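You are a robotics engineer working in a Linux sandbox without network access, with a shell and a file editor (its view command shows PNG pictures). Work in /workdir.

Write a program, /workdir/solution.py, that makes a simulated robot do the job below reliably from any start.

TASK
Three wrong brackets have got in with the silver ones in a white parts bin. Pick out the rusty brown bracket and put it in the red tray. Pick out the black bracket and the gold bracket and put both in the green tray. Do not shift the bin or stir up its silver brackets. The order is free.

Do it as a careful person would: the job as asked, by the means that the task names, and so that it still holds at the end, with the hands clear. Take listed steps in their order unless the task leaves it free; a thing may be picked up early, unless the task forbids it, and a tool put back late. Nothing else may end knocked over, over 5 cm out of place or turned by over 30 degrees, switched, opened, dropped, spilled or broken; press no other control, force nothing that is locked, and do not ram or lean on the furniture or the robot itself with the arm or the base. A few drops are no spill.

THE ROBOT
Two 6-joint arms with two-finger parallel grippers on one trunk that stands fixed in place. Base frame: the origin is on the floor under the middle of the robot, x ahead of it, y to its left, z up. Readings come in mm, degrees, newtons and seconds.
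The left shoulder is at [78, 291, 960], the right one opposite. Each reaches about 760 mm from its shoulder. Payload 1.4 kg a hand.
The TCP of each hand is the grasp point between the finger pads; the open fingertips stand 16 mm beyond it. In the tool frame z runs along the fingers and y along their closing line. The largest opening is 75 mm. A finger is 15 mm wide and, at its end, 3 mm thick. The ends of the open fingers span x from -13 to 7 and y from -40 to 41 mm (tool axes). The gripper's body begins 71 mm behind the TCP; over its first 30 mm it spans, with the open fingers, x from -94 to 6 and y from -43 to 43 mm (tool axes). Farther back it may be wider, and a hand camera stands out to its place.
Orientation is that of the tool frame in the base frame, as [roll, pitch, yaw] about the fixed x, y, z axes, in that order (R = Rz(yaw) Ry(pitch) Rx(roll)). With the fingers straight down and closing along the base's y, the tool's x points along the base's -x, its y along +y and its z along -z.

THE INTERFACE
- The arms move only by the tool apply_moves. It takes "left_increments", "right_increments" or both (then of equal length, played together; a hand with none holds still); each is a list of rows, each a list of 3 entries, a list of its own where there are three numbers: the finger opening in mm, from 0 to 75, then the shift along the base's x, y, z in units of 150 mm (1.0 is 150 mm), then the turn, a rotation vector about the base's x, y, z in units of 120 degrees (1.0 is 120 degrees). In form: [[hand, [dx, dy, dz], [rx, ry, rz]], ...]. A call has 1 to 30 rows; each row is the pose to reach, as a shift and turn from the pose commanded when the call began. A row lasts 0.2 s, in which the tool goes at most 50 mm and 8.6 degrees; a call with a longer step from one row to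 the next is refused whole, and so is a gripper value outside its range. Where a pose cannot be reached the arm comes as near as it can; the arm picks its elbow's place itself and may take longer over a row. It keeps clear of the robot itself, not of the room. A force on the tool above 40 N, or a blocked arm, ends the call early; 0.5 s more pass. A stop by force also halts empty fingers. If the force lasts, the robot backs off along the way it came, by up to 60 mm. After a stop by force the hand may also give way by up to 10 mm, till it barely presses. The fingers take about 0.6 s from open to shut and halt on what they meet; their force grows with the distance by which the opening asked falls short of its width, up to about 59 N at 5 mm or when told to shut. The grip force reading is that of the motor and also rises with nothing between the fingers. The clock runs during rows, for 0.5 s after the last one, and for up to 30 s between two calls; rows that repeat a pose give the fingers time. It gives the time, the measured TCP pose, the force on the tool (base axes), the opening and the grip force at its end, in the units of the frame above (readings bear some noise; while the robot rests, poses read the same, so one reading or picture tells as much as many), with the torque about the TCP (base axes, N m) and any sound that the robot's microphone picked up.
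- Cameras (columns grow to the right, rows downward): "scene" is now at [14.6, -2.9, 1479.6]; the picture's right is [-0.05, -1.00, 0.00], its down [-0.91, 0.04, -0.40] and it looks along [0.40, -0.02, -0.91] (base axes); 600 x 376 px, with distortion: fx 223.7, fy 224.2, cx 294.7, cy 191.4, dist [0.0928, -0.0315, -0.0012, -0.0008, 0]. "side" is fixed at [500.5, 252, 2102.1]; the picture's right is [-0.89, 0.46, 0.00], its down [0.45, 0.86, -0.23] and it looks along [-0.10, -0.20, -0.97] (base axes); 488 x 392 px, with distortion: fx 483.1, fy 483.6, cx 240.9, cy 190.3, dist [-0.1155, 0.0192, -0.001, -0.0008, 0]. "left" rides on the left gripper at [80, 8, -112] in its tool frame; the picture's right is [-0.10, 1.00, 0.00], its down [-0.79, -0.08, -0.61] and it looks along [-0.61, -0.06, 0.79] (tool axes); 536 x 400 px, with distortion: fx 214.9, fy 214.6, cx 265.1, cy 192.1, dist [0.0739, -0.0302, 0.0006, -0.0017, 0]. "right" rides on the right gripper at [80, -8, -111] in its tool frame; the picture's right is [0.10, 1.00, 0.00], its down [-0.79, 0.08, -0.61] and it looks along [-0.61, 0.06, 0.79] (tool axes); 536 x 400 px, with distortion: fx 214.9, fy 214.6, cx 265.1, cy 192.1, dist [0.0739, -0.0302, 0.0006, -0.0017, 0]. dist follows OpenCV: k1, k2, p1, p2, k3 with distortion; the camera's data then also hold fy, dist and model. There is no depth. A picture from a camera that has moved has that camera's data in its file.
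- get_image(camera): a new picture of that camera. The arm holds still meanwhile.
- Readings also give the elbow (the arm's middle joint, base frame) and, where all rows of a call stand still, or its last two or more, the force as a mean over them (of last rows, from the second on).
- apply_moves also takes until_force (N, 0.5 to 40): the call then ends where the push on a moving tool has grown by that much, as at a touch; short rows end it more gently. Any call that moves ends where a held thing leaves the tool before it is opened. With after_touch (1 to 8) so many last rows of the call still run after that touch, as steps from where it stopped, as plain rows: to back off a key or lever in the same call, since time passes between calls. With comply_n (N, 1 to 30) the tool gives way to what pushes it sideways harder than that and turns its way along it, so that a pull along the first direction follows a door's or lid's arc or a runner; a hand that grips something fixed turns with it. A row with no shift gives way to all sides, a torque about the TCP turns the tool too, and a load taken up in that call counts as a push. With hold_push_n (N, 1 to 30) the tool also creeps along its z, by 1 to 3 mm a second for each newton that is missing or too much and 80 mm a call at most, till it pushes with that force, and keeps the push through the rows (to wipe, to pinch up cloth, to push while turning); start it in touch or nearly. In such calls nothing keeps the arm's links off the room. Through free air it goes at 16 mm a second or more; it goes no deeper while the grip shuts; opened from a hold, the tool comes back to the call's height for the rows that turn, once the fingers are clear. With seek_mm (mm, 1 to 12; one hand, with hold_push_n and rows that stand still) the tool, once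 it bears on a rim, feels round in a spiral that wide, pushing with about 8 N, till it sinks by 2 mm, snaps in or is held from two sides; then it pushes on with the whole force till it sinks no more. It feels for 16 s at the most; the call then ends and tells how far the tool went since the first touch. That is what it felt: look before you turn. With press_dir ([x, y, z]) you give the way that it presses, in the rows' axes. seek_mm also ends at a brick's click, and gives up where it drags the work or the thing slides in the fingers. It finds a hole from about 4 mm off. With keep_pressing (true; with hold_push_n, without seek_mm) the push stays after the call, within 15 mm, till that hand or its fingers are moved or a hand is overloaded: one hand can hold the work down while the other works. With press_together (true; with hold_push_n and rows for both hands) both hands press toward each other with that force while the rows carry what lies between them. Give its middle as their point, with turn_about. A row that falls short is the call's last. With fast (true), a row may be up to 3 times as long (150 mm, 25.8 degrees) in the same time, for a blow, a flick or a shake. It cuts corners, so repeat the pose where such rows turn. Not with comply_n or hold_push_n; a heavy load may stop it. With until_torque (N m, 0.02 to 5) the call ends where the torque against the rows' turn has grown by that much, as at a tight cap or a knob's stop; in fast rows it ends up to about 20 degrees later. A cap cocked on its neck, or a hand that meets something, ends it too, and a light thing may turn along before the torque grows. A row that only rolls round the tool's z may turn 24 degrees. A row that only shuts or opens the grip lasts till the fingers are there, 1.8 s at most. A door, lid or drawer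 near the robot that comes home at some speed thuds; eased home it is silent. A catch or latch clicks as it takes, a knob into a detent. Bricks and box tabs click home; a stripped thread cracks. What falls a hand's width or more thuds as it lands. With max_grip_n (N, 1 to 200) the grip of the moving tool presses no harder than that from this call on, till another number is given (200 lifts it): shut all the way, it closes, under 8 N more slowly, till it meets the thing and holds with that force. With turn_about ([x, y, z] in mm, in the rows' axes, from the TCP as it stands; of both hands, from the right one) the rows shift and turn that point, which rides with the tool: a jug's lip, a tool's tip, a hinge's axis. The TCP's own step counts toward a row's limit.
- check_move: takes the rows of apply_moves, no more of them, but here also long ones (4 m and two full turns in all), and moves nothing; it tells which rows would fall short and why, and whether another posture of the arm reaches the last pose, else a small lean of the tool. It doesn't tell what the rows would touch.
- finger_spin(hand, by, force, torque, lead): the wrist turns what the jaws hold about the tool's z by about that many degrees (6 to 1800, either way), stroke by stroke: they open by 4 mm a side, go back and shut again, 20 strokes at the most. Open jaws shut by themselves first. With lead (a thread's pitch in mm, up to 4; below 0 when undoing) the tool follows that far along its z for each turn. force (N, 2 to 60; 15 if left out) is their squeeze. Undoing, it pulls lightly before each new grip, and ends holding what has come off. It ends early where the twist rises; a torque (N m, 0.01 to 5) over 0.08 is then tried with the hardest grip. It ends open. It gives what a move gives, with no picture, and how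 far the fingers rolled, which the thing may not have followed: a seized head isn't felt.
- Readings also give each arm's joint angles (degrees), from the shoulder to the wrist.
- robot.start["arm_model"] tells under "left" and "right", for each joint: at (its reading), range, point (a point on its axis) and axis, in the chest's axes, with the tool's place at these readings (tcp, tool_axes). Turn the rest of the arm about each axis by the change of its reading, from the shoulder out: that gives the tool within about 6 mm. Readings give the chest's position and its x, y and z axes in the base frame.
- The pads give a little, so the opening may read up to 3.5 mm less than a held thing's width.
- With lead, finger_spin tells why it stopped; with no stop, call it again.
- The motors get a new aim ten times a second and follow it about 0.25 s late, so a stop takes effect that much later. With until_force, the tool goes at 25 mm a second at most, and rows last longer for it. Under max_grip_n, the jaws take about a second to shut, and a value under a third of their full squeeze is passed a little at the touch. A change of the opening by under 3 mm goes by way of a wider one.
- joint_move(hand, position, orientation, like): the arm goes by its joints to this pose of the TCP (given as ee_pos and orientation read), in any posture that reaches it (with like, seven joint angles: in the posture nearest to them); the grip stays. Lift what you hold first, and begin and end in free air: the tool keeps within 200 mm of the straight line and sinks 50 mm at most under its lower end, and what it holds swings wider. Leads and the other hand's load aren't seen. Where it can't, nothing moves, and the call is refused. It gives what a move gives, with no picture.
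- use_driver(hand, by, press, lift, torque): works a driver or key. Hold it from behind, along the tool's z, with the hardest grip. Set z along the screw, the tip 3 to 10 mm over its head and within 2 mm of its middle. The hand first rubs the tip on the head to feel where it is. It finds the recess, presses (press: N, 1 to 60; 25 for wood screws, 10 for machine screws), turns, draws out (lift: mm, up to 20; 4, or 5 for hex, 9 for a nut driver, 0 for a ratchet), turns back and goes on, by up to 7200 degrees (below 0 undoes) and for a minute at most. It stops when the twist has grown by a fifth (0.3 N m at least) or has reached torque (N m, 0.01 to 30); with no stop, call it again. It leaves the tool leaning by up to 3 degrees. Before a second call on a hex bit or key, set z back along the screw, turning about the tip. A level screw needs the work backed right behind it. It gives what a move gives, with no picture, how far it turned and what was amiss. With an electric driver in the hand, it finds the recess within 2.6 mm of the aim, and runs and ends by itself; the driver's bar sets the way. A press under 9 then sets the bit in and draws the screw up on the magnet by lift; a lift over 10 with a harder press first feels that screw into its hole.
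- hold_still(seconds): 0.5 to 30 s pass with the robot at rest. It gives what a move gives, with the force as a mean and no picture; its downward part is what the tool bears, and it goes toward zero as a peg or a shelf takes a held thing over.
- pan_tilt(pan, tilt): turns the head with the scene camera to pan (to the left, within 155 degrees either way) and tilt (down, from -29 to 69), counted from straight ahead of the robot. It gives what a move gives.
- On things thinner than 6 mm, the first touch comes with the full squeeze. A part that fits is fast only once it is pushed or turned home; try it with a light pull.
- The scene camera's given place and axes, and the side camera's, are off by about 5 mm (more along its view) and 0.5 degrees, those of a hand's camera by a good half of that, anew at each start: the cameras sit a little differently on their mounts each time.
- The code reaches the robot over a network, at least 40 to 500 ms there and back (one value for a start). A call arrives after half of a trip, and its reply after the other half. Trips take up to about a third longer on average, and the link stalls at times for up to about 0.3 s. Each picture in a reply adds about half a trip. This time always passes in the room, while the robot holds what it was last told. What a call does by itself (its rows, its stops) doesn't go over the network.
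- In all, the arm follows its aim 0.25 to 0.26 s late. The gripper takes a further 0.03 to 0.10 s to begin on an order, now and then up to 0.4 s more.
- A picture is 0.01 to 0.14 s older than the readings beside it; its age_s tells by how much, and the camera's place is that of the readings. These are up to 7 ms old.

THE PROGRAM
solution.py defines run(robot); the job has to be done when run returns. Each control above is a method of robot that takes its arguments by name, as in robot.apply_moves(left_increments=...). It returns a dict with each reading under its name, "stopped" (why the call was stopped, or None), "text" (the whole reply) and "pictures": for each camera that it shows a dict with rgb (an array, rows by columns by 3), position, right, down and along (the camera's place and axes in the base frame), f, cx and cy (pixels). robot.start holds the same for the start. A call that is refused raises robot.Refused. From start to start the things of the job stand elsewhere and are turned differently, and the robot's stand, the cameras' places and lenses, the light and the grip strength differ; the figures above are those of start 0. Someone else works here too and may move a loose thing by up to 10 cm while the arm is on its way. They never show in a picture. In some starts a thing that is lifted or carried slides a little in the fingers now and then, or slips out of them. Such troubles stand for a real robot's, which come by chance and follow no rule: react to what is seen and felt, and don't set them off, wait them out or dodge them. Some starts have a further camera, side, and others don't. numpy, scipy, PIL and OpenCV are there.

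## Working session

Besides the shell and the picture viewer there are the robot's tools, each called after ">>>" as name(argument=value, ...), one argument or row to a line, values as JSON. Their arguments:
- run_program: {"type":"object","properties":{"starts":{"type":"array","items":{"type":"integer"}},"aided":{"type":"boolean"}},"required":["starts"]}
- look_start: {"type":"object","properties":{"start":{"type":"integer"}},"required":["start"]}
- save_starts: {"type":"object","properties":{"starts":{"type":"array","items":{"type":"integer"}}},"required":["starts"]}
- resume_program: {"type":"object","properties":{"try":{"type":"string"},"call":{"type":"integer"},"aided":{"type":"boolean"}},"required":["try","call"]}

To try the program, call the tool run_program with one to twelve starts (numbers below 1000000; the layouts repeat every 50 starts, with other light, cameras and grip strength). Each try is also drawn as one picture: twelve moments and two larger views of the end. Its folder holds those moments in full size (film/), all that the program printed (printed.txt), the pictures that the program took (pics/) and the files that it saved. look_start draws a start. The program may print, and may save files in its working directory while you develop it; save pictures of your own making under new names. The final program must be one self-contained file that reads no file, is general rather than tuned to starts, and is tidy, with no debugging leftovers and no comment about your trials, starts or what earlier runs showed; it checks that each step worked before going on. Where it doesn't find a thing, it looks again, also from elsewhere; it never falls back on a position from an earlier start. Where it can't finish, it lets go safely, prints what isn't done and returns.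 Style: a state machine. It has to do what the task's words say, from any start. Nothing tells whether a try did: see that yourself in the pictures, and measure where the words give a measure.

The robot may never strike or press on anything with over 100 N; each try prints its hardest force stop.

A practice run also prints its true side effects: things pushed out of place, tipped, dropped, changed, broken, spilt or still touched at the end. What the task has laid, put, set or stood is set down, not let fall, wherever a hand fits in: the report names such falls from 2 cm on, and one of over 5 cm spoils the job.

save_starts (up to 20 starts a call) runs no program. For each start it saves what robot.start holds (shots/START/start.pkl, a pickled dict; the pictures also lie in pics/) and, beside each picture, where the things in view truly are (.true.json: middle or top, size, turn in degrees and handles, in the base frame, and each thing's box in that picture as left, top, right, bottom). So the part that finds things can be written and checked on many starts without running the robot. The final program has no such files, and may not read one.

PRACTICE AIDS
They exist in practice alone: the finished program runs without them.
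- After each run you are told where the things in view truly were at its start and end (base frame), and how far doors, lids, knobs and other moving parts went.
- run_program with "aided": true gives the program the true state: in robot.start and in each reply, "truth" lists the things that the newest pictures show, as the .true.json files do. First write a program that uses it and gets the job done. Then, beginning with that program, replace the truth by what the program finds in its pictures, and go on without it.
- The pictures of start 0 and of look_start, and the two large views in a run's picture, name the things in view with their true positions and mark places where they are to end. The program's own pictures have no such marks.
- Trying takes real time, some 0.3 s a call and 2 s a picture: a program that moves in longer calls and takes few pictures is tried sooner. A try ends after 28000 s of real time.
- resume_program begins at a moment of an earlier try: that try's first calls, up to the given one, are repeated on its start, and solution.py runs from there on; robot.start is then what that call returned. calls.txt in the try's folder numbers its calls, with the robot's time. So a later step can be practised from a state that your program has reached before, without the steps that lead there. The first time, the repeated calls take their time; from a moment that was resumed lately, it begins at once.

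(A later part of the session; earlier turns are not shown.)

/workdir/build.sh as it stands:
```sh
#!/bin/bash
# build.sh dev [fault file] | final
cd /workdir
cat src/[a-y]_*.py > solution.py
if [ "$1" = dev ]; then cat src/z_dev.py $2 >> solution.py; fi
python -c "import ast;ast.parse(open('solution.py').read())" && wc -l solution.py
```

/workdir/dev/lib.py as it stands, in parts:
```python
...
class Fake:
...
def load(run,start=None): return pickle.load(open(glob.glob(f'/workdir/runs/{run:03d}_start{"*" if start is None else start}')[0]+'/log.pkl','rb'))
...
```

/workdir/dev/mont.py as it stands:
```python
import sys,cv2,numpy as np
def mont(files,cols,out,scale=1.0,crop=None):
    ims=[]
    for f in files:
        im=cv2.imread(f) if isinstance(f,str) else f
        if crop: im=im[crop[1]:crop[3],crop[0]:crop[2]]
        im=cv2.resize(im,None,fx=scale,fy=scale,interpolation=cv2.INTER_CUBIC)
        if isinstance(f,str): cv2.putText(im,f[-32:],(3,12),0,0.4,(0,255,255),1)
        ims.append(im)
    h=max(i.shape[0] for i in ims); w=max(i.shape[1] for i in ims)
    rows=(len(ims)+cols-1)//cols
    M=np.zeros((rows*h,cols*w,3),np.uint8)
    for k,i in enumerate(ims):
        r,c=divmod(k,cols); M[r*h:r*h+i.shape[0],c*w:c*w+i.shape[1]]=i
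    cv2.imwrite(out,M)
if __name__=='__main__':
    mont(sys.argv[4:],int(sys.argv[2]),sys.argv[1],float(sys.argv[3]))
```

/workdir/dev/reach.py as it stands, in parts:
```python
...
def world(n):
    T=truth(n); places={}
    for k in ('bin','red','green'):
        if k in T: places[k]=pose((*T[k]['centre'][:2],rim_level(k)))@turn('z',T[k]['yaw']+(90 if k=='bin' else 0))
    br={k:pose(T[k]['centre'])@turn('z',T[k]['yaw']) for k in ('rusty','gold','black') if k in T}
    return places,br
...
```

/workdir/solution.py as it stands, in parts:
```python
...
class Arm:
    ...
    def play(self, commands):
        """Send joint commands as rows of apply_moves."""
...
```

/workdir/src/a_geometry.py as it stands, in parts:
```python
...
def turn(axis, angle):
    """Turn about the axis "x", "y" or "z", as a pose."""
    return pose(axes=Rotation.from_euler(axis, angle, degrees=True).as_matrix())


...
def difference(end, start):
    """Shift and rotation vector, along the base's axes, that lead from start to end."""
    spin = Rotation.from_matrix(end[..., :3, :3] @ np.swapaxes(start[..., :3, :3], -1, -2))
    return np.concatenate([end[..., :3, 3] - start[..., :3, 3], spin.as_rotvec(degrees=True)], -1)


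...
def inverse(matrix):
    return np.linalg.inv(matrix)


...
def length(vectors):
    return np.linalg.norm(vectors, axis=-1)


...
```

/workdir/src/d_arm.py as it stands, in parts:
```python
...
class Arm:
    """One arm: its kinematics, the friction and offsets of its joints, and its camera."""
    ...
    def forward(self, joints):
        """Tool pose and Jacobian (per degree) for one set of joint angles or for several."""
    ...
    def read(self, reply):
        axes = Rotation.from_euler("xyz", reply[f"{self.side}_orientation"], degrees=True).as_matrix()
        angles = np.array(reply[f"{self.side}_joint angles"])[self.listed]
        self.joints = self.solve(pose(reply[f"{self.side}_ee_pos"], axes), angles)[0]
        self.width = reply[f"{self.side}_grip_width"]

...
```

```bash
cd /workdir; ./build.sh final; cd dev; export OMP_NUM_THREADS=1 OPENBLAS_NUM_THREADS=1; python - <<'E'
from lib import *
rows=[]
for run in (13,15,19,20,22,23,25,28):
  for d in sorted(glob.glob(f'/workdir/runs/{run:03d}_start*')):
    st=int(d.split('start')[1]); L=pickle.load(open(d+'/log.pkl','rb')); per={}
    for i,e in enumerate(L):
        for s in e.get('seen',[]):
            if s['name']=='bin' and s['ok'] and 'white parts bin' in s['truth'] and s.get('q',0)>.7:
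                t=np.array(s['truth']['white parts bin']['centre'][:2]); base=np.array([78,291*(1 if s['side']=='left' else -1)])
                u=(t-base)/length(t-base); dd=s['frame'][:2,3]-t
                per.setdefault(s['side'],[]).append((dd@u,u[0]*dd[1]-u[1]*dd[0],*s['offset']))
    for side,a in per.items(): rows.append((st,side=='left',*np.median(a,0)))
rows=np.array(rows); print(len(rows))
pitch=rows[:,5:8].sum(1)
for r,p in sorted(zip(rows.tolist(),pitch),key=lambda x:x[1])[::max(1,len(rows)//24)]: print(np.array(r),round(p,1))
print(np.polyfit(pitch,rows[:,2],1),np.corrcoef(pitch,rows[:,2])[0,1],np.std(pitch),np.std(rows[:,2]))
print(rows[rows[:,0]==215])
E
```

```text
1309 solution.py
27
[45.00  0.00 19.26 -8.88 -0.00 -0.07 -0.18 -4.13 -0.17 -0.04] -4.4
[ 22.00   0.00  10.23 -14.26   0.00  -0.17  -0.16  -3.37   1.22  -0.59] -3.7
[23.00  1.00  8.85  7.92  0.00 -0.29 -0.26 -2.17  0.41 -0.37] -2.7
[24.00  1.00  5.59  4.45 -0.00 -0.03 -0.09 -1.39  0.60 -0.18] -1.5
[233.00   1.00   2.32  14.79   0.00  -0.18  -0.15  -1.01   3.69  -0.86] -1.3
[46.00  1.00  6.10 -1.57 -0.00  0.03 -0.03 -0.82 -0.81  1.14] -0.8
[49.00  1.00  4.76  0.15 -0.00  0.12 -0.08 -0.81 -0.19 -0.03] -0.8
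[25.00  1.00 -2.97 20.46  0.00 -0.23 -0.16 -0.33  4.26 -2.06] -0.7
[26.00  1.00  0.52  3.44  0.00 -0.21 -0.20  0.29  1.38 -0.14] -0.1
[49.00  0.00  1.89  6.20 -0.00 -0.02 -0.02  0.28 -0.80  0.42] 0.2
[21.00  0.00 -0.25  3.32  0.00  0.01  0.01  0.69 -0.01  0.11] 0.7
[28.00  1.00 -3.97 -4.95 -0.00 -0.00 -0.38  1.10 -1.74  0.20] 0.7
[116.00   1.00  -2.73  -3.72  -0.00  -0.07  -0.08   1.12   0.28   0.13] 1.0
[45.00  1.00 -3.77 -1.43 -0.00 -0.01  0.04  1.26  0.79 -0.60] 1.3
[116.00   0.00  -1.02   8.22  -0.00   0.15   0.13   1.35  -0.19   0.05] 1.6
[ 47.00   1.00  -2.20 -10.67  -0.00   0.17   0.14   1.37  -1.14   0.94] 1.7
[26.00  0.00 -2.70  5.63 -0.00  0.17  0.15  1.45  0.48 -0.26] 1.8
[233.00   0.00  -3.05   8.79   0.00   0.15   0.13   1.60  -0.77   0.13] 1.9
[215.00   0.00  -7.22  -7.35   0.00  -0.05   0.02   1.97   2.66  -1.55] 1.9
[48.00  0.00 -5.31  3.53  0.00  0.06  0.08  1.84  1.14 -0.56] 2.0
[24.00  0.00 -7.33  0.24 -0.00  0.11  0.12  1.96  1.73 -0.82] 2.2
[46.00  0.00 -3.34 17.20 -0.00  0.15  0.15  2.10 -3.01  1.11] 2.4
[25.00  0.00 -6.02  8.61  0.00  0.22  0.22  2.06  0.03 -0.22] 2.5
[ 47.00   0.00 -10.60   3.06  -0.00   0.21   0.19   2.74   1.48  -0.82] 3.1
[ 48.00   1.00 -10.33 -11.13   0.00   0.14   0.16   3.28  -0.52   0.36] 3.6
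[ 23.00   0.00 -10.80  14.96  -0.00   0.27   0.27   3.29  -1.20   0.39] 3.8
[215.00   1.00 -11.56  -7.37   0.00   0.17   0.11   3.63   0.21  -0.60] 3.9
[-3.10  1.00] -0.9476114321543174 2.1411904873093923 7.0095030575370565
[[215.00   1.00 -11.56  -7.37   0.00   0.17   0.11   3.63   0.21  -0.60]
 [215.00   0.00  -7.22  -7.35   0.00  -0.05   0.02   1.97   2.66  -1.55]]
```

```bash
cd /workdir/dev; export OMP_NUM_THREADS=1 OPENBLAS_NUM_THREADS=1; cat > err1.py <<'E'
from reach import *
out={}
for run in (13,15,19,22,23,25,28):
  for d in sorted(glob.glob(f'/workdir/runs/{run:03d}_start*')):
    st=int(d.split('start')[1]); L=pickle.load(open(d+'/log.pkl','rb'))
    if st==215: L=L[:58]
    places,_=world(st%50); R=Fake(L[0]['r']); arms={s:Arm(R,s) for s in ('left','right')}
    for i,e in enumerate(L[1:],1):
        r=e['r']
        if r.get('left_ee_pos') is not None: last=r
        for s in e.get('seen',[])[-1:]:
            if s['name'] in places and s['ok'] and s.get('q',0)>.72:
                a=arms[s['side']]; a.read(last); T=places[s['name']]
                k=min(range(4),key=lambda k:abs(difference(T@turn('z',90*k),s['frame'])[5])); T=T@turn('z',90*k)
                if length((T-s['frame'])[:2,3])>32 or abs(difference(T,s['frame'])[5])>9: continue
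                true=T@inverse(s['frame'])@s['tool']
                out.setdefault((run,st,s['side']),dict(arm=(L[0]['r']['arm_model'],st),rows=[]))['rows'].append(dict(i=i,name=s['name'],q=a.joints.copy(),qr=np.array(last[s['side']+'_joint angles'])[a.listed],read=a.forward(a.joints)[0],true=true,T=T,load=s['load'] is not None,rel=inverse(s['tool'])@s['frame']))
    for s,a in arms.items():
        if (run,st,s) in out: a.robot=None; a.lens=None; a.finger_views=[]; out[run,st,s]['arm']=a
pickle.dump(out,open('err.pkl','wb')); print(len(out),sum(len(o['rows']) for o in out.values()))
E
python err1.py; cat > err2.py <<'E'
from lib import *
D=pickle.load(open('err.pkl','rb'))
dq=np.array([r['q']-r['qr'] for o in D.values() for r in o['rows']]); print('ik-read',dq.std(0))
ep=np.array([difference(r['true'],r['read']) for o in D.values() for r in o['rows']]); print('err mean',ep.mean(0),'std',ep.std(0))
for k in [(28,215,'left'),(23,105,'left'),(22,46,'right'),(28,233,'left')]:
    print(k)
    for r in D[k]['rows']:
        e=difference(r['true'],r['read']); Rr=r['read'][:3,:3]
        print('  ',r['i'],r['name'][:3],int(r['load']),r['q'].round(0).astype(int),'base',e,'tool',e[:3]@Rr,e[3:]@Rr)
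E
python err2.py
```

```text
111 1655
ik-read [0.04 0.06 0.11 0.08 0.04 0.05]
err mean [-0.51  0.24 -0.48  0.20  0.47  0.14] std [2.58 5.96 3.45 1.81 2.09 2.26]
(28, 215, 'left')
   7 bin 0 [26 31 67 62 89 14] base [-0.08  8.37 -3.28  2.02  2.96 -0.32] tool [2.73 8.40 1.68] [-1.21  3.36  0.43]
   9 red 0 [44 50 48 59 90  0] base [ 1.49 15.79 -6.02  2.67  2.04 -0.89] tool [11.38 12.47  1.60] [-0.13  3.33  1.00]
   11 bin 0 [25 32 71 54 88 27] base [-1.16  6.38 -5.57  2.09  3.10 -0.66] tool [2.56 7.38 3.48] [-1.93  3.18  0.73]
   13 bin 0 [28 34 83 41 99 27] base [-0.06  9.59 -3.95  2.02  3.26 -0.42] tool [1.37 9.73 3.31] [-1.77  3.25  1.08]
   15 bin 0 [28 36 87 36 99 27] base [ 0.03  9.84 -4.26  1.98  3.36 -0.60] tool [1.43 9.99 3.64] [-1.66  3.36  1.23]
   22 red 1 [45 59 49 49 90  0] base [ 2.04 15.89 -9.47  2.87  2.32 -0.91] tool [12.63 12.77  4.87] [-0.03  3.67  1.00]
   24 red 1 [45 57 50 49 90  0] base [ 2.22 16.18 -9.18  2.84  2.12 -0.89] tool [12.58 13.15  4.45] [-0.15  3.51  1.00]
   27 red 1 [45 59 55 43 90  0] base [ 3.13 16.61 -9.27  2.96  2.26 -0.91] tool [12.35 14.11  4.48] [-0.12  3.70  1.01]
   31 red 0 [45 47 53 56 90  0] base [ 1.61 16.42 -7.09  2.61  2.05 -0.86] tool [12.40 12.83  2.04] [-0.02  3.30  0.92]
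   33 gre 0 [  5  58  32  77  90 -13] base [-9.63  0.72 -2.41  0.18  2.70 -0.45] tool [ 9.66 -2.37  0.16] [0.76 2.59 0.43]
   35 bin 0 [25 31 71 54 89 27] base [-1.26  7.83 -6.03  2.03  3.22 -0.59] tool [2.78 8.85 3.62] [-1.90  3.29  0.65]
   37 bin 0 [ 34  41  71  48 101  35] base [ 1.19 10.97 -4.90  2.58  3.09 -0.43] tool [ 0.22 11.16  4.60] [-2.37  3.00  1.32]
   39 bin 0 [ 34  42  75  42 101  35] base [ 1.08 11.17 -5.30  2.91  3.39 -0.23] tool [ 0.46 11.37  4.94] [-2.77  3.27  1.26]
   41 bin 0 [ 34  43  77  39 101  35] base [ 1.16 11.54 -5.51  2.97  3.44 -0.27] tool [ 0.47 11.76  5.12] [-2.80  3.34  1.31]
   46 gre 1 [  1  50  66  41  84 -14] base [-3.67  1.74 -4.40 -0.04  2.95 -0.15] tool [5.46 0.62 2.38] [ 0.85  2.82 -0.18]
   49 gre 1 [  7  37  62  58  91 -12] base [-6.66  3.73 -2.45 -0.10  2.29 -0.30] tool [ 7.89  1.34 -0.40] [0.91 2.12 0.19]
   52 gre 1 [  1  49  66  43  85 -14] base [-3.60  0.43 -3.50 -0.11  2.46 -0.24] tool [ 4.62 -0.64  1.92] [ 0.84  2.33 -0.04]
   55 gre 1 [  1  50  72  36  85 -15] base [-3.27  0.06 -3.99  0.07  3.00 -0.42] tool [ 4.44 -0.91  2.46] [0.89 2.89 0.13]
(23, 105, 'left')
   35 bin 0 [ 31  34  67  49  91 -14] base [ 0.96  1.50  1.29  1.88 -0.72 -1.90] tool [-0.25  1.91 -1.06] [-0.67  0.48  2.64]
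   37 gre 0 [ 15  48  58  44  90 -26] base [-3.20 -0.37  0.70  1.52 -0.97 -1.66] tool [ 1.47 -2.06 -2.12] [-0.81 -0.19  2.31]
   39 bin 0 [29 59 33 69 88  1] base [ 1.84  1.94 -0.42  1.52 -0.63 -2.18] tool [-0.52  2.60  0.53] [-0.84  0.25  2.59]
   41 bin 0 [ 35  64  33  64 104  37] base [ 0.40  2.49 -0.88  2.08 -0.06 -2.10] tool [-0.19  2.47  1.00] [-1.05 -0.17  2.76]
   43 bin 0 [ 35  61  42  56 104  37] base [ 0.07  2.66 -1.67  2.36  0.12 -1.90] tool [0.42 2.71 1.54] [-1.36  0.02  2.71]
   45 bin 0 [ 35  61  45  53 104  37] base [-1.11  1.05 -1.27  2.25  0.02 -2.18] tool [1.45 1.18 0.68] [-1.13 -0.05  2.92]
   50 gre 1 [11 68 33 54 88  1] base [-1.80 -0.31 -1.78  1.47  0.13 -1.86] tool [ 2.32 -0.57  0.88] [-0.48  0.45  2.28]
   52 gre 1 [11 65 38 52 89  1] base [-2.01  0.94 -0.96  1.55 -0.27 -1.55] tool [ 2.35  0.58 -0.05] [-0.76  0.06  2.07]
   55 gre 1 [11 66 42 46 89  1] base [-1.56  0.20 -0.52  1.58  0.04 -1.78] tool [ 1.65 -0.07 -0.21] [-0.63  0.38  2.26]
   59 gre 0 [ 13  47  59  44  90 -13] base [-2.71  2.22 -0.28  1.54 -0.71 -1.41] tool [ 3.13  0.85 -1.34] [-0.79 -0.15  2.05]
   61 bin 0 [29 56 36 68 89  1] base [ 1.80  2.20  0.24  1.55 -0.74 -2.13] tool [-0.59  2.79 -0.12] [-0.87  0.16  2.59]
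   63 bin 0 [ 33  55  48  56 103  35] base [-0.01  2.22 -0.53  2.15 -0.03 -2.12] tool [0.06 2.23 0.50] [-1.09 -0.13  2.81]
   65 bin 0 [ 33  55  55  49 103  35] base [-0.00  2.46 -0.32  2.18 -0.08 -2.01] tool [-0.06  2.47  0.27] [-1.13 -0.14  2.74]
   67 bin 0 [ 33  55  56  47 103  35] base [-1.15  0.97  0.14  2.16 -0.04 -2.11] tool [ 0.90  1.04 -0.62] [-1.04 -0.11  2.84]
   69 bin 0 [ 33  56  55  48 103  35] base [-1.43  0.85  0.10  2.28  0.01 -2.20] tool [ 1.19  0.94 -0.69] [-1.15 -0.08  2.95]
   74 gre 1 [14 68 36 42 98 15] base [-2.77 -1.12 -2.36  1.98  0.06 -1.53] tool [ 3.69 -0.90  0.33] [-0.74  0.03  2.40]
   76 gre 1 [14 65 41 40 98 15] base [-2.94 -1.15 -2.51  2.10 -0.02 -1.59] tool [ 3.91 -0.90  0.39] [-0.81 -0.07  2.51]
   79 gre 1 [14 66 45 35 98 15] base [-2.71 -0.95 -1.55  1.97 -0.02 -1.61] tool [ 3.16 -0.76 -0.31] [-0.67 -0.05  2.45]
   83 gre 0 [ 13  46  59  45  89 -12] base [-3.34 -0.82 -0.37  1.76 -0.80 -1.54] tool [ 2.43 -2.15 -1.21] [-0.92 -0.16  2.30]
(22, 46, 'right')
   7 bin 0 [34 53 32 77 89 14] base [-0.75 -8.28 -1.86  0.90  3.94 -2.59] tool [ 3.92 -7.56 -0.03] [-1.29  3.09  3.45]
   9 red 0 [ 26  44  60  74  93 -55] base [-2.36 -5.35 -1.34  1.51  3.62 -2.56] tool [5.64 1.54 1.34] [-3.86 -0.74  2.55]
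   11 bin 0 [35 50 40 67 92 26] base [ 0.27 -9.11 -2.44  1.15  3.96 -2.27] tool [ 1.62 -9.28  0.53] [-0.66  3.32  3.26]
   13 bin 0 [ 43  64  32  68 107  41] base [  0.74 -10.28  -5.27   0.87   3.80  -2.46] tool [  1.31 -10.12   5.47] [0.18 3.88 2.48]
   15 bin 0 [ 43  62  38  63 107  42] base [-0.66 -8.06 -4.86  0.95  3.71 -2.09] tool [ 2.40 -8.02  4.34] [0.05 3.76 2.21]
   17 bin 0 [ 43  63  40  60 107  42] base [-0.74 -8.17 -4.22  1.10  3.79 -1.98] tool [ 2.13 -8.15  3.76] [-0.08  3.85  2.16]
   37 red 1 [ 22  51  64  67  86 -33] base [-0.80 -5.87 -0.31  1.99  3.25 -3.18] tool [ 5.26 -2.75  0.07] [-3.77  0.03  3.23]
   39 red 1 [ 22  51  64  67  86 -32] base [-0.47 -6.55 -0.47  1.90  3.20 -3.23] tool [ 5.62 -3.43  0.17] [-3.68  0.07  3.29]
   42 red 1 [ 23  53  67  62  86 -32] base [-1.11 -6.16 -0.45  1.84  3.04 -3.14] tool [ 5.67 -2.67  0.21] [-3.52  0.02  3.18]
   46 red 0 [22 50 48 80 93 -1] base [-1.99 -3.81  1.29  1.70  3.09 -2.77] tool [ 3.26 -2.79 -1.30] [-2.65  2.31  2.78]
   127 red 0 [22 50 48 80 92 -1] base [-0.65 -5.95  0.72  2.05  3.22 -3.01] tool [ 2.88 -5.27 -0.60] [-3.03  2.31  3.01]
(28, 233, 'left')
   35 bin 0 [ 43  29  66  74  91 -27] base [ 1.11 -5.45  3.36  1.12 -4.09 -2.13] tool [-5.95 -0.59 -2.53] [-3.84 -0.59  2.71]
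   37 gre 0 [ 0 32 79 72 86 14] base [-1.47 -1.65 -0.54  3.70 -2.39 -3.11] tool [ 1.80 -1.20  0.71] [-3.17 -3.09  3.09]
   39 bin 0 [38 23 92 47 86  1] base [ 1.31 -3.15  2.42  1.79 -3.86 -1.62] tool [-3.53 -1.85 -1.28] [-3.08 -1.81  2.82]
   41 bin 0 [ 44  35  83  50 101  47] base [-0.07 -3.42  2.61  1.79 -3.48 -1.89] tool [-0.40 -3.47 -2.51] [-0.96 -3.55  2.33]
   43 bin 0 [ 44  36  87  45 101  47] base [ 0.41 -3.71  2.56  2.13 -3.27 -1.63] tool [-0.84 -3.80 -2.30] [-1.33 -3.36  2.20]
   45 bin 0 [ 44  36  88  42 101  47] base [-0.91 -4.17  2.57  2.01 -3.36 -1.97] tool [ 0.43 -4.20 -2.66] [-1.13 -3.41  2.51]
   50 gre 1 [ -5  27 103  37  72 -44] base [-0.83  0.61  2.02  3.62 -1.96 -2.25] tool [ 0.21 -0.23 -2.24] [-2.92  1.09  3.50]
   53 gre 1 [ -5  31 106  31  72 -44] base [-1.04  2.22  1.87  3.70 -2.08 -2.04] tool [ 1.41  0.84 -2.60] [-3.17  1.04  3.32]
   57 gre 0 [-2 37 70 75 87 15] base [-0.66  0.41  0.33  3.48 -1.97 -2.75] tool [ 0.53  0.57 -0.33] [-2.89 -2.78  2.73]
   59 bin 0 [38 23 93 47 87  1] base [ 1.36 -2.87  2.74  1.83 -3.85 -1.60] tool [-3.51 -1.60 -1.66] [-3.09 -1.83  2.80]
   61 bin 0 [ 41  30  90  46 100  43] base [ 0.21 -3.46  3.45  2.06 -3.47 -1.68] tool [-1.04 -3.57 -3.17] [-1.34 -3.48  2.27]
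   63 bin 0 [ 41  32  94  41 100  42] base [-0.81 -4.34  3.24  2.24 -3.41 -1.91] tool [ 0.04 -4.42 -3.23] [-1.46 -3.42  2.55]
   65 bin 0 [ 41  32  95  38 100  42] base [-1.21 -4.22  3.22  2.21 -3.33 -1.98] tool [ 0.41 -4.30 -3.32] [-1.41 -3.32  2.63]
   70 gre 1 [ -2  22 110  39  69 -60] base [-0.88  0.66  1.15  3.48 -2.41 -2.41] tool [ 0.50 -0.50 -1.43] [-2.64  1.96  3.60]
   73 gre 1 [ -2  27 113  33  69 -59] base [-0.58  1.82  1.45  3.49 -2.30 -2.23] tool [ 1.19  0.32 -2.06] [-2.69  2.01  3.34]
   77 gre 0 [-3 36 71 75 87 15] base [-0.60 -1.58  0.11  3.36 -1.86 -3.11] tool [ 1.05 -1.33  0.01] [-2.80 -2.62  3.11]
```

```bash
cd /workdir/dev; export OMP_NUM_THREADS=1 OPENBLAS_NUM_THREADS=1; cat > err3.py <<'E'
from lib import *
D=pickle.load(open('err.pkl','rb')); W=np.array([1,1,1,3,3,3.])
res={k:[] for k in 'JC'}; P={k:[] for k in 'JC'}; keys=[]
for key,o in D.items():
    a=o['arm']; rows=o['rows']
    if len(rows)<10: continue
    q=np.array([r['q'] for r in rows]); true=np.array([r['true'] for r in rows])
    def J(x): return a.forward(q+x[:6])[0]
    def C(x):
        F=a.forward(q+np.r_[x[:3],0,0,0])[0]; F[:,:3,:3]=a.forward(q+x[:6])[0][:,:3,:3]; return F
    keys.append(key)
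    for n,f in (('J',J),('C',C)):
        s=least_squares(lambda x:(difference(f(x),true)*W).ravel(),np.zeros(6),loss='soft_l1'); res[n].append(difference(f(s.x),true)); P[n].append(s.x)
for n in 'JC':
    e=np.concatenate(res[n]); print(n,'median abs',np.median(np.abs(e),0),'rms',np.sqrt((e**2).mean(0))); p=np.array(P[n]); print('  mean',p.mean(0),'std',p.std(0)); print(np.corrcoef(p.T))
for k,pj,pc,ej,ec in zip(keys,P['J'],P['C'],res['J'],res['C']):
    if k[1] in (215,105,46,233,45,23): print(k,pj,pc,np.sqrt((ej**2).mean(0)),np.sqrt((ec**2).mean(0)))
E
python err3.py
```

```text
J median abs [0.95 1.13 0.73 0.23 0.20 0.14] rms [2.24 2.69 1.55 0.37 0.36 0.21]
  mean [-0.27  0.30 -0.45  0.97  0.21  0.19] std [0.82 1.85 2.73 2.94 1.30 2.08]
[[ 1.00 -0.69  0.67 -0.73  0.74 -0.12]
 [-0.69  1.00 -1.00  0.99 -0.13 -0.28]
 [ 0.67 -1.00  1.00 -0.99  0.11  0.28]
 [-0.73  0.99 -0.99  1.00 -0.17 -0.23]
 [ 0.74 -0.13  0.11 -0.17  1.00 -0.18]
 [-0.12 -0.28  0.28 -0.23 -0.18  1.00]]
C median abs [0.75 1.46 0.75 0.23 0.20 0.14] rms [1.70 2.85 1.83 0.38 0.35 0.21]
  mean [-0.30 -0.21  0.50  0.51  0.22  0.16] std [0.58 0.31 0.41 1.72 1.18 2.37]
[[ 1.00 -0.68 -0.61 -0.92  0.16  0.23]
 [-0.68  1.00 -0.02  0.76  0.10 -0.35]
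 [-0.61 -0.02  1.00  0.49 -0.44  0.13]
 [-0.92  0.76  0.49  1.00 -0.17 -0.15]
 [ 0.16  0.10 -0.44 -0.17  1.00 -0.33]
 [ 0.23 -0.35  0.13 -0.15 -0.33  1.00]]
(22, 45, 'right') [ 0.94 -3.80  6.16 -5.96  0.29  1.59] [ 1.16 -0.83  0.45 -3.67  0.42  1.72] [5.53 2.22 3.33 0.39 0.58 0.21] [1.54 1.88 2.61 0.37 0.29 0.23]
(22, 45, 'left') [-0.14  0.54 -0.91  1.32  0.21 -2.07] [-0.35 -0.30  0.68  0.59  0.17 -2.29] [1.96 2.42 1.00 0.39 0.39 0.16] [1.58 2.59 1.10 0.38 0.40 0.16]
(22, 46, 'right') [-1.80  2.38 -4.04  4.05 -2.93  1.23] [-0.67 -0.44  1.16  1.72 -2.79  2.34] [1.06 1.14 0.58 0.18 0.19 0.25] [1.53 1.56 1.84 0.32 0.22 0.27]
(22, 46, 'left') [-0.07 -0.93  1.52 -0.88  0.33  4.81] [ 0.25 -0.42  0.62 -0.59  0.40  5.14] [1.65 1.47 0.84 0.57 0.40 0.19] [0.70 1.97 0.78 0.58 0.40 0.19]
(23, 105, 'left') [ 0.40  0.16 -0.20  0.43  0.99 -2.12] [-0.04 -0.22  0.51  0.01  0.78 -2.54] [1.67 1.03 0.82 0.29 0.34 0.16] [1.48 1.18 1.03 0.31 0.29 0.16]
(28, 215, 'left') [-1.03  2.67 -4.06  4.92 -0.24 -1.59] [-0.94 -0.11  1.15  2.48 -0.20 -1.51] [1.05 5.02 1.59 0.36 0.46 0.26] [2.20 5.21 2.07 0.36 0.45 0.26]
(28, 233, 'right') [-0.94  0.79 -0.99  1.75 -0.89 -0.44] [-0.60 -0.15  0.67  1.09 -0.80 -0.13] [1.66 2.74 1.05 0.22 0.13 0.22] [0.73 2.89 1.61 0.20 0.17 0.22]
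(28, 233, 'left') [ 1.80 -1.33  1.60 -2.02  3.52 -1.07] [ 0.27 -0.19 -0.21 -1.34  3.25 -2.58] [1.75 1.57 0.56 0.33 0.28 0.18] [1.79 2.05 1.04 0.25 0.21 0.18]
```

```bash
cd /workdir; cat src/[a-d]_*.py > solution.py; cat >> solution.py <<'E'
def run(robot):
    a = Arm(robot, "left"); a.opening = 23.0
    def tell(tag, r):
        a.read(r); print(tag, r["clock"], "trail", (a.command - a.joints).round(1), r["left_ee_pos"], r["left_orientation"], r["left_grip_width"], r["left_contact_force"], r["stopped"])
        return r
    def go(q, n=8):
        try: a.play(list(np.linspace(a.command, q, n + 1)[1:]) + [np.array(q, float)] * 2)
        except Blocked: print("blocked")
        return tell("go", robot.hold_still(seconds=0.5))
    def anchor(r):
        a.read(r); a.command = a.joints.copy()
        r = tell("anchor", robot.joint_move(hand="left", position=r["left_ee_pos"], orientation=r["left_orientation"], like=r["left_joint angles"]))
        tell("zero", robot.apply_moves(left_increments=[[23, [0, 0, 0], [0, 0, 0]]] * 2)); return r
    A, B = [0, 30, 75, 60, 90, 0], [0, 48, 55, 60, 90, 0]
    go(A); go(B); r = go(A); r = anchor(r); print(r["text"][:200]); go(B); go(A)
    go([0, 61, 32, 75, 90, 0.8]); r = go([0, 64, 21, 82, 90, 0.8], 3); anchor(r); go(A); go(B); r = go(A)
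    a.command = a.command + (0, -4, 0, 0, 0, 0); r = go(A); anchor(r); go(A); go(B); go(A)
E
```

```text
(no output)
```

>>> run_program(
  starts=[215],
  aided=true,
)

```text
start 215: the program ran to its end; ended at 60 s after 34 calls; force stops 1, the hardest at 40 N; side effects: none; picture: runs/033_start215/film.png
truly, at the start (base frame, mm): black bracket middle [476.0, 70.0, 824.0], turned 0.0 degrees; pass tray middle [563.0, 270.0, 794.0], turned 68.0 degrees; yellow zinc bracket middle [476.0, 43.0, 824.0], turned 0.0 degrees; rusty bracket middle [476.0, 97.0, 824.0], turned 0.0 degrees; reject tray middle [453.0, -74.0, 794.0], turned -115.0 degrees; steel bracket middle [524.0, 107.0, 824.0], turned -179.0 degrees; white parts bin middle [500.0, 70.0, 813.0], turned -90.0 degrees; steel bracket middle [528.0, 91.0, 824.0], turned 177.0 degrees; steel bracket middle [517.0, 62.0, 824.0], turned 117.0 degrees; steel bracket middle [525.0, 62.0, 827.0], turned 165.0 degrees; steel bracket middle [522.0, 51.0, 829.0], turned 153.0 degrees; steel bracket middle [524.0, 31.0, 826.0], turned -13.0 degrees; steel bracket middle [523.0, 48.0, 829.0], turned 153.0 degrees; steel bracket middle [535.0, 76.0, 826.0], turned -93.0 degrees; steel bracket middle [542.0, 53.0, 831.0], turned 85.0 degrees
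truly, at the end (base frame, mm): black bracket middle [476.0, 70.0, 824.0], turned 0.0 degrees; pass tray middle [563.0, 270.0, 794.0], turned 68.0 degrees; yellow zinc bracket middle [476.0, 43.0, 824.0], turned 0.0 degrees; rusty bracket middle [476.0, 97.0, 824.0], turned 0.0 degrees; reject tray middle [453.0, -74.0, 794.0], turned -115.0 degrees; steel bracket middle [524.0, 107.0, 824.0], turned -179.0 degrees; steel bracket middle [528.0, 91.0, 824.0], turned 177.0 degrees; steel bracket middle [671.0, 323.0, 784.0], turned -26.0 degrees; steel bracket middle [535.0, 76.0, 826.0], turned -93.0 degrees; steel bracket middle [671.0, 390.0, 783.0], turned 8.0 degrees; white parts bin middle [500.0, 70.0, 813.0], turned -90.0 degrees; steel bracket middle [525.0, 62.0, 827.0], turned 165.0 degrees; steel bracket middle [517.0, 62.0, 824.0], turned 117.0 degrees; steel bracket middle [522.0, 51.0, 829.0], turned 153.0 degrees; steel bracket middle [542.0, 53.0, 831.0], turned 85.0 degrees; steel bracket middle [523.0, 48.0, 829.0], turned 153.0 degrees
.1, 0.1, -1.1] None
go 11.7 trail [-0.  -0.8 -0.1  0.2 -0.  -0.1] [484.0, 299.7, 933.9] [-180.0, 14.3, -179.9] 22.9 [4.4, 0.1, 1.7] None
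anchor 12.6 trail [ 0.  -0.  -0.1 -0.1  0.   0. ] [483.3, 299.8, 933.1] [180.0, 14.1, -179.9] 22.9 [-1.6, 0.0, -1.4] None
zero 13.7 trail [ 0.   0.1 -0.2  0.1  0.   0. ] [483.3, 299.8, 933.2] [180.0, 14.2, -179.9] 22.9 [-1.3, 0.2, -0.2] None
clock: 12.6
left_ee_pos: [483.3, 299.8, 933.1]
left_orientation: [180.0, 14.1, -179.9]
left_contact_force: [-1.6, 0.0, -1.4]
left_torque: [-0.03, -0.01, 0.03]
left_grip_width: 22.9
left_grip_force: 0.
go 17.6 trail [ 0.1  0.5 -0.   0.2 -0.  -0.1] [557.8, 300.4, 901.1] [180.0, 17.6, -179.9] 22.9 [-7.7, 0.3, -1.4] None
go 21.5 trail [-0.  -0.3 -0.4  0.  -0.  -0.1] [482.2, 299.8, 935.6] [-180.0, 14.3, -179.9] 22.9 [0.3, 0.3, -1.2] None
go 25.4 trail [-0.   1.4 -1.   0.6  0.  -0. ] [566.8, 299.2, 898.8] [-179.8, 13.1, -179.2] 22.9 [-12.5, -0.1, -1.7] None
go 28.0 trail [-0.1  0.7 -6.7 11.8 -0.1  0.1] [597.8, 298.8, 892.6] [-179.8, 18.8, -179.3] 22.9 [12.2, 0.1, -0.1] stopped (left hand): the force on the tool passed its limit at 40 N (the readings are from after the stop); the commanded pose is now the measured one
anchor 28.9 trail [ 0.  -1.2  0.3 -0.6  0.  -0.1] [594.7, 299.2, 883.1] [-179.8, 17.3, -179.2] 22.9 [8.5, -0.3, 1.1] None
zero 30.0 trail [ 0.  -0.6 -1.   0.3 -0.  -0.1] [594.9, 299.0, 882.8] [-179.8, 17.5, -179.2] 22.9 [10.3, 0.5, 0.3] None
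go 34.0 trail [-0.  -0.8  0.4 -0.5  0.1 -0. ] [483.6, 299.6, 936.2] [-179.9, 14.2, 180.0] 22.9 [6.4, 1.1, 2.2] None
go 37.9 trail [ 0.   0.6  0.   0.   0.1 -0.1] [557.5, 299.8, 902.1] [-179.9, 17.6, -179.9] 22.9 [-5.6, -0.1, -1.1] None
go 41.8 trail [-0.  -0.7  0.3 -0.5 -0.  -0. ] [483.1, 299.7, 935.7] [180.0, 14.1, 180.0] 22.9 [4.2, 0.1, 1.2] None
go 45.7 trail [ 0.  -3.7  0.6 -0.2  0.1 -0.1] [483.5, 300.0, 915.9] [-179.9, 11.6, -179.9] 22.9 [-4.1, 0.8, 0.2] None
anchor 46.6 trail [ 0.   0.1 -0.1  0.2  0.   0. ] [483.9, 300.1, 916.4] [-179.9, 11.8, -179.9] 22.9 [1.4, -0.3, 0.3] None
zero 47.7 trail [-0.  0.  0.  0. -0. -0.] [483.8, 300.0, 916.3] [-179.9, 11.7, -179.9] 22.9 [1.6, 0.1, 0.4] None
go 51.6 trail [ 0.  -0.9 -0.1  0.2  0.1 -0. ] [483.9, 299.7, 933.2] [-179.9, 14.2, 180.0] 22.9 [1.8, 0.0, -0.8] None
go 55.5 trail [ 0.   0.9 -0.9  0.6 -0.  -0.1] [556.8, 300.1, 901.1] [-180.0, 17.7, -179.9] 22.9 [-7.5, -0.1, -0.6] None
go 59.5 trail [-0.  -0.9  0.5 -0.3 -0.  -0.1] [484.5, 299.6, 935.8] [180.0, 14.3, 180.0] 22.9 [5.7, 0.0, 1.1] None
```

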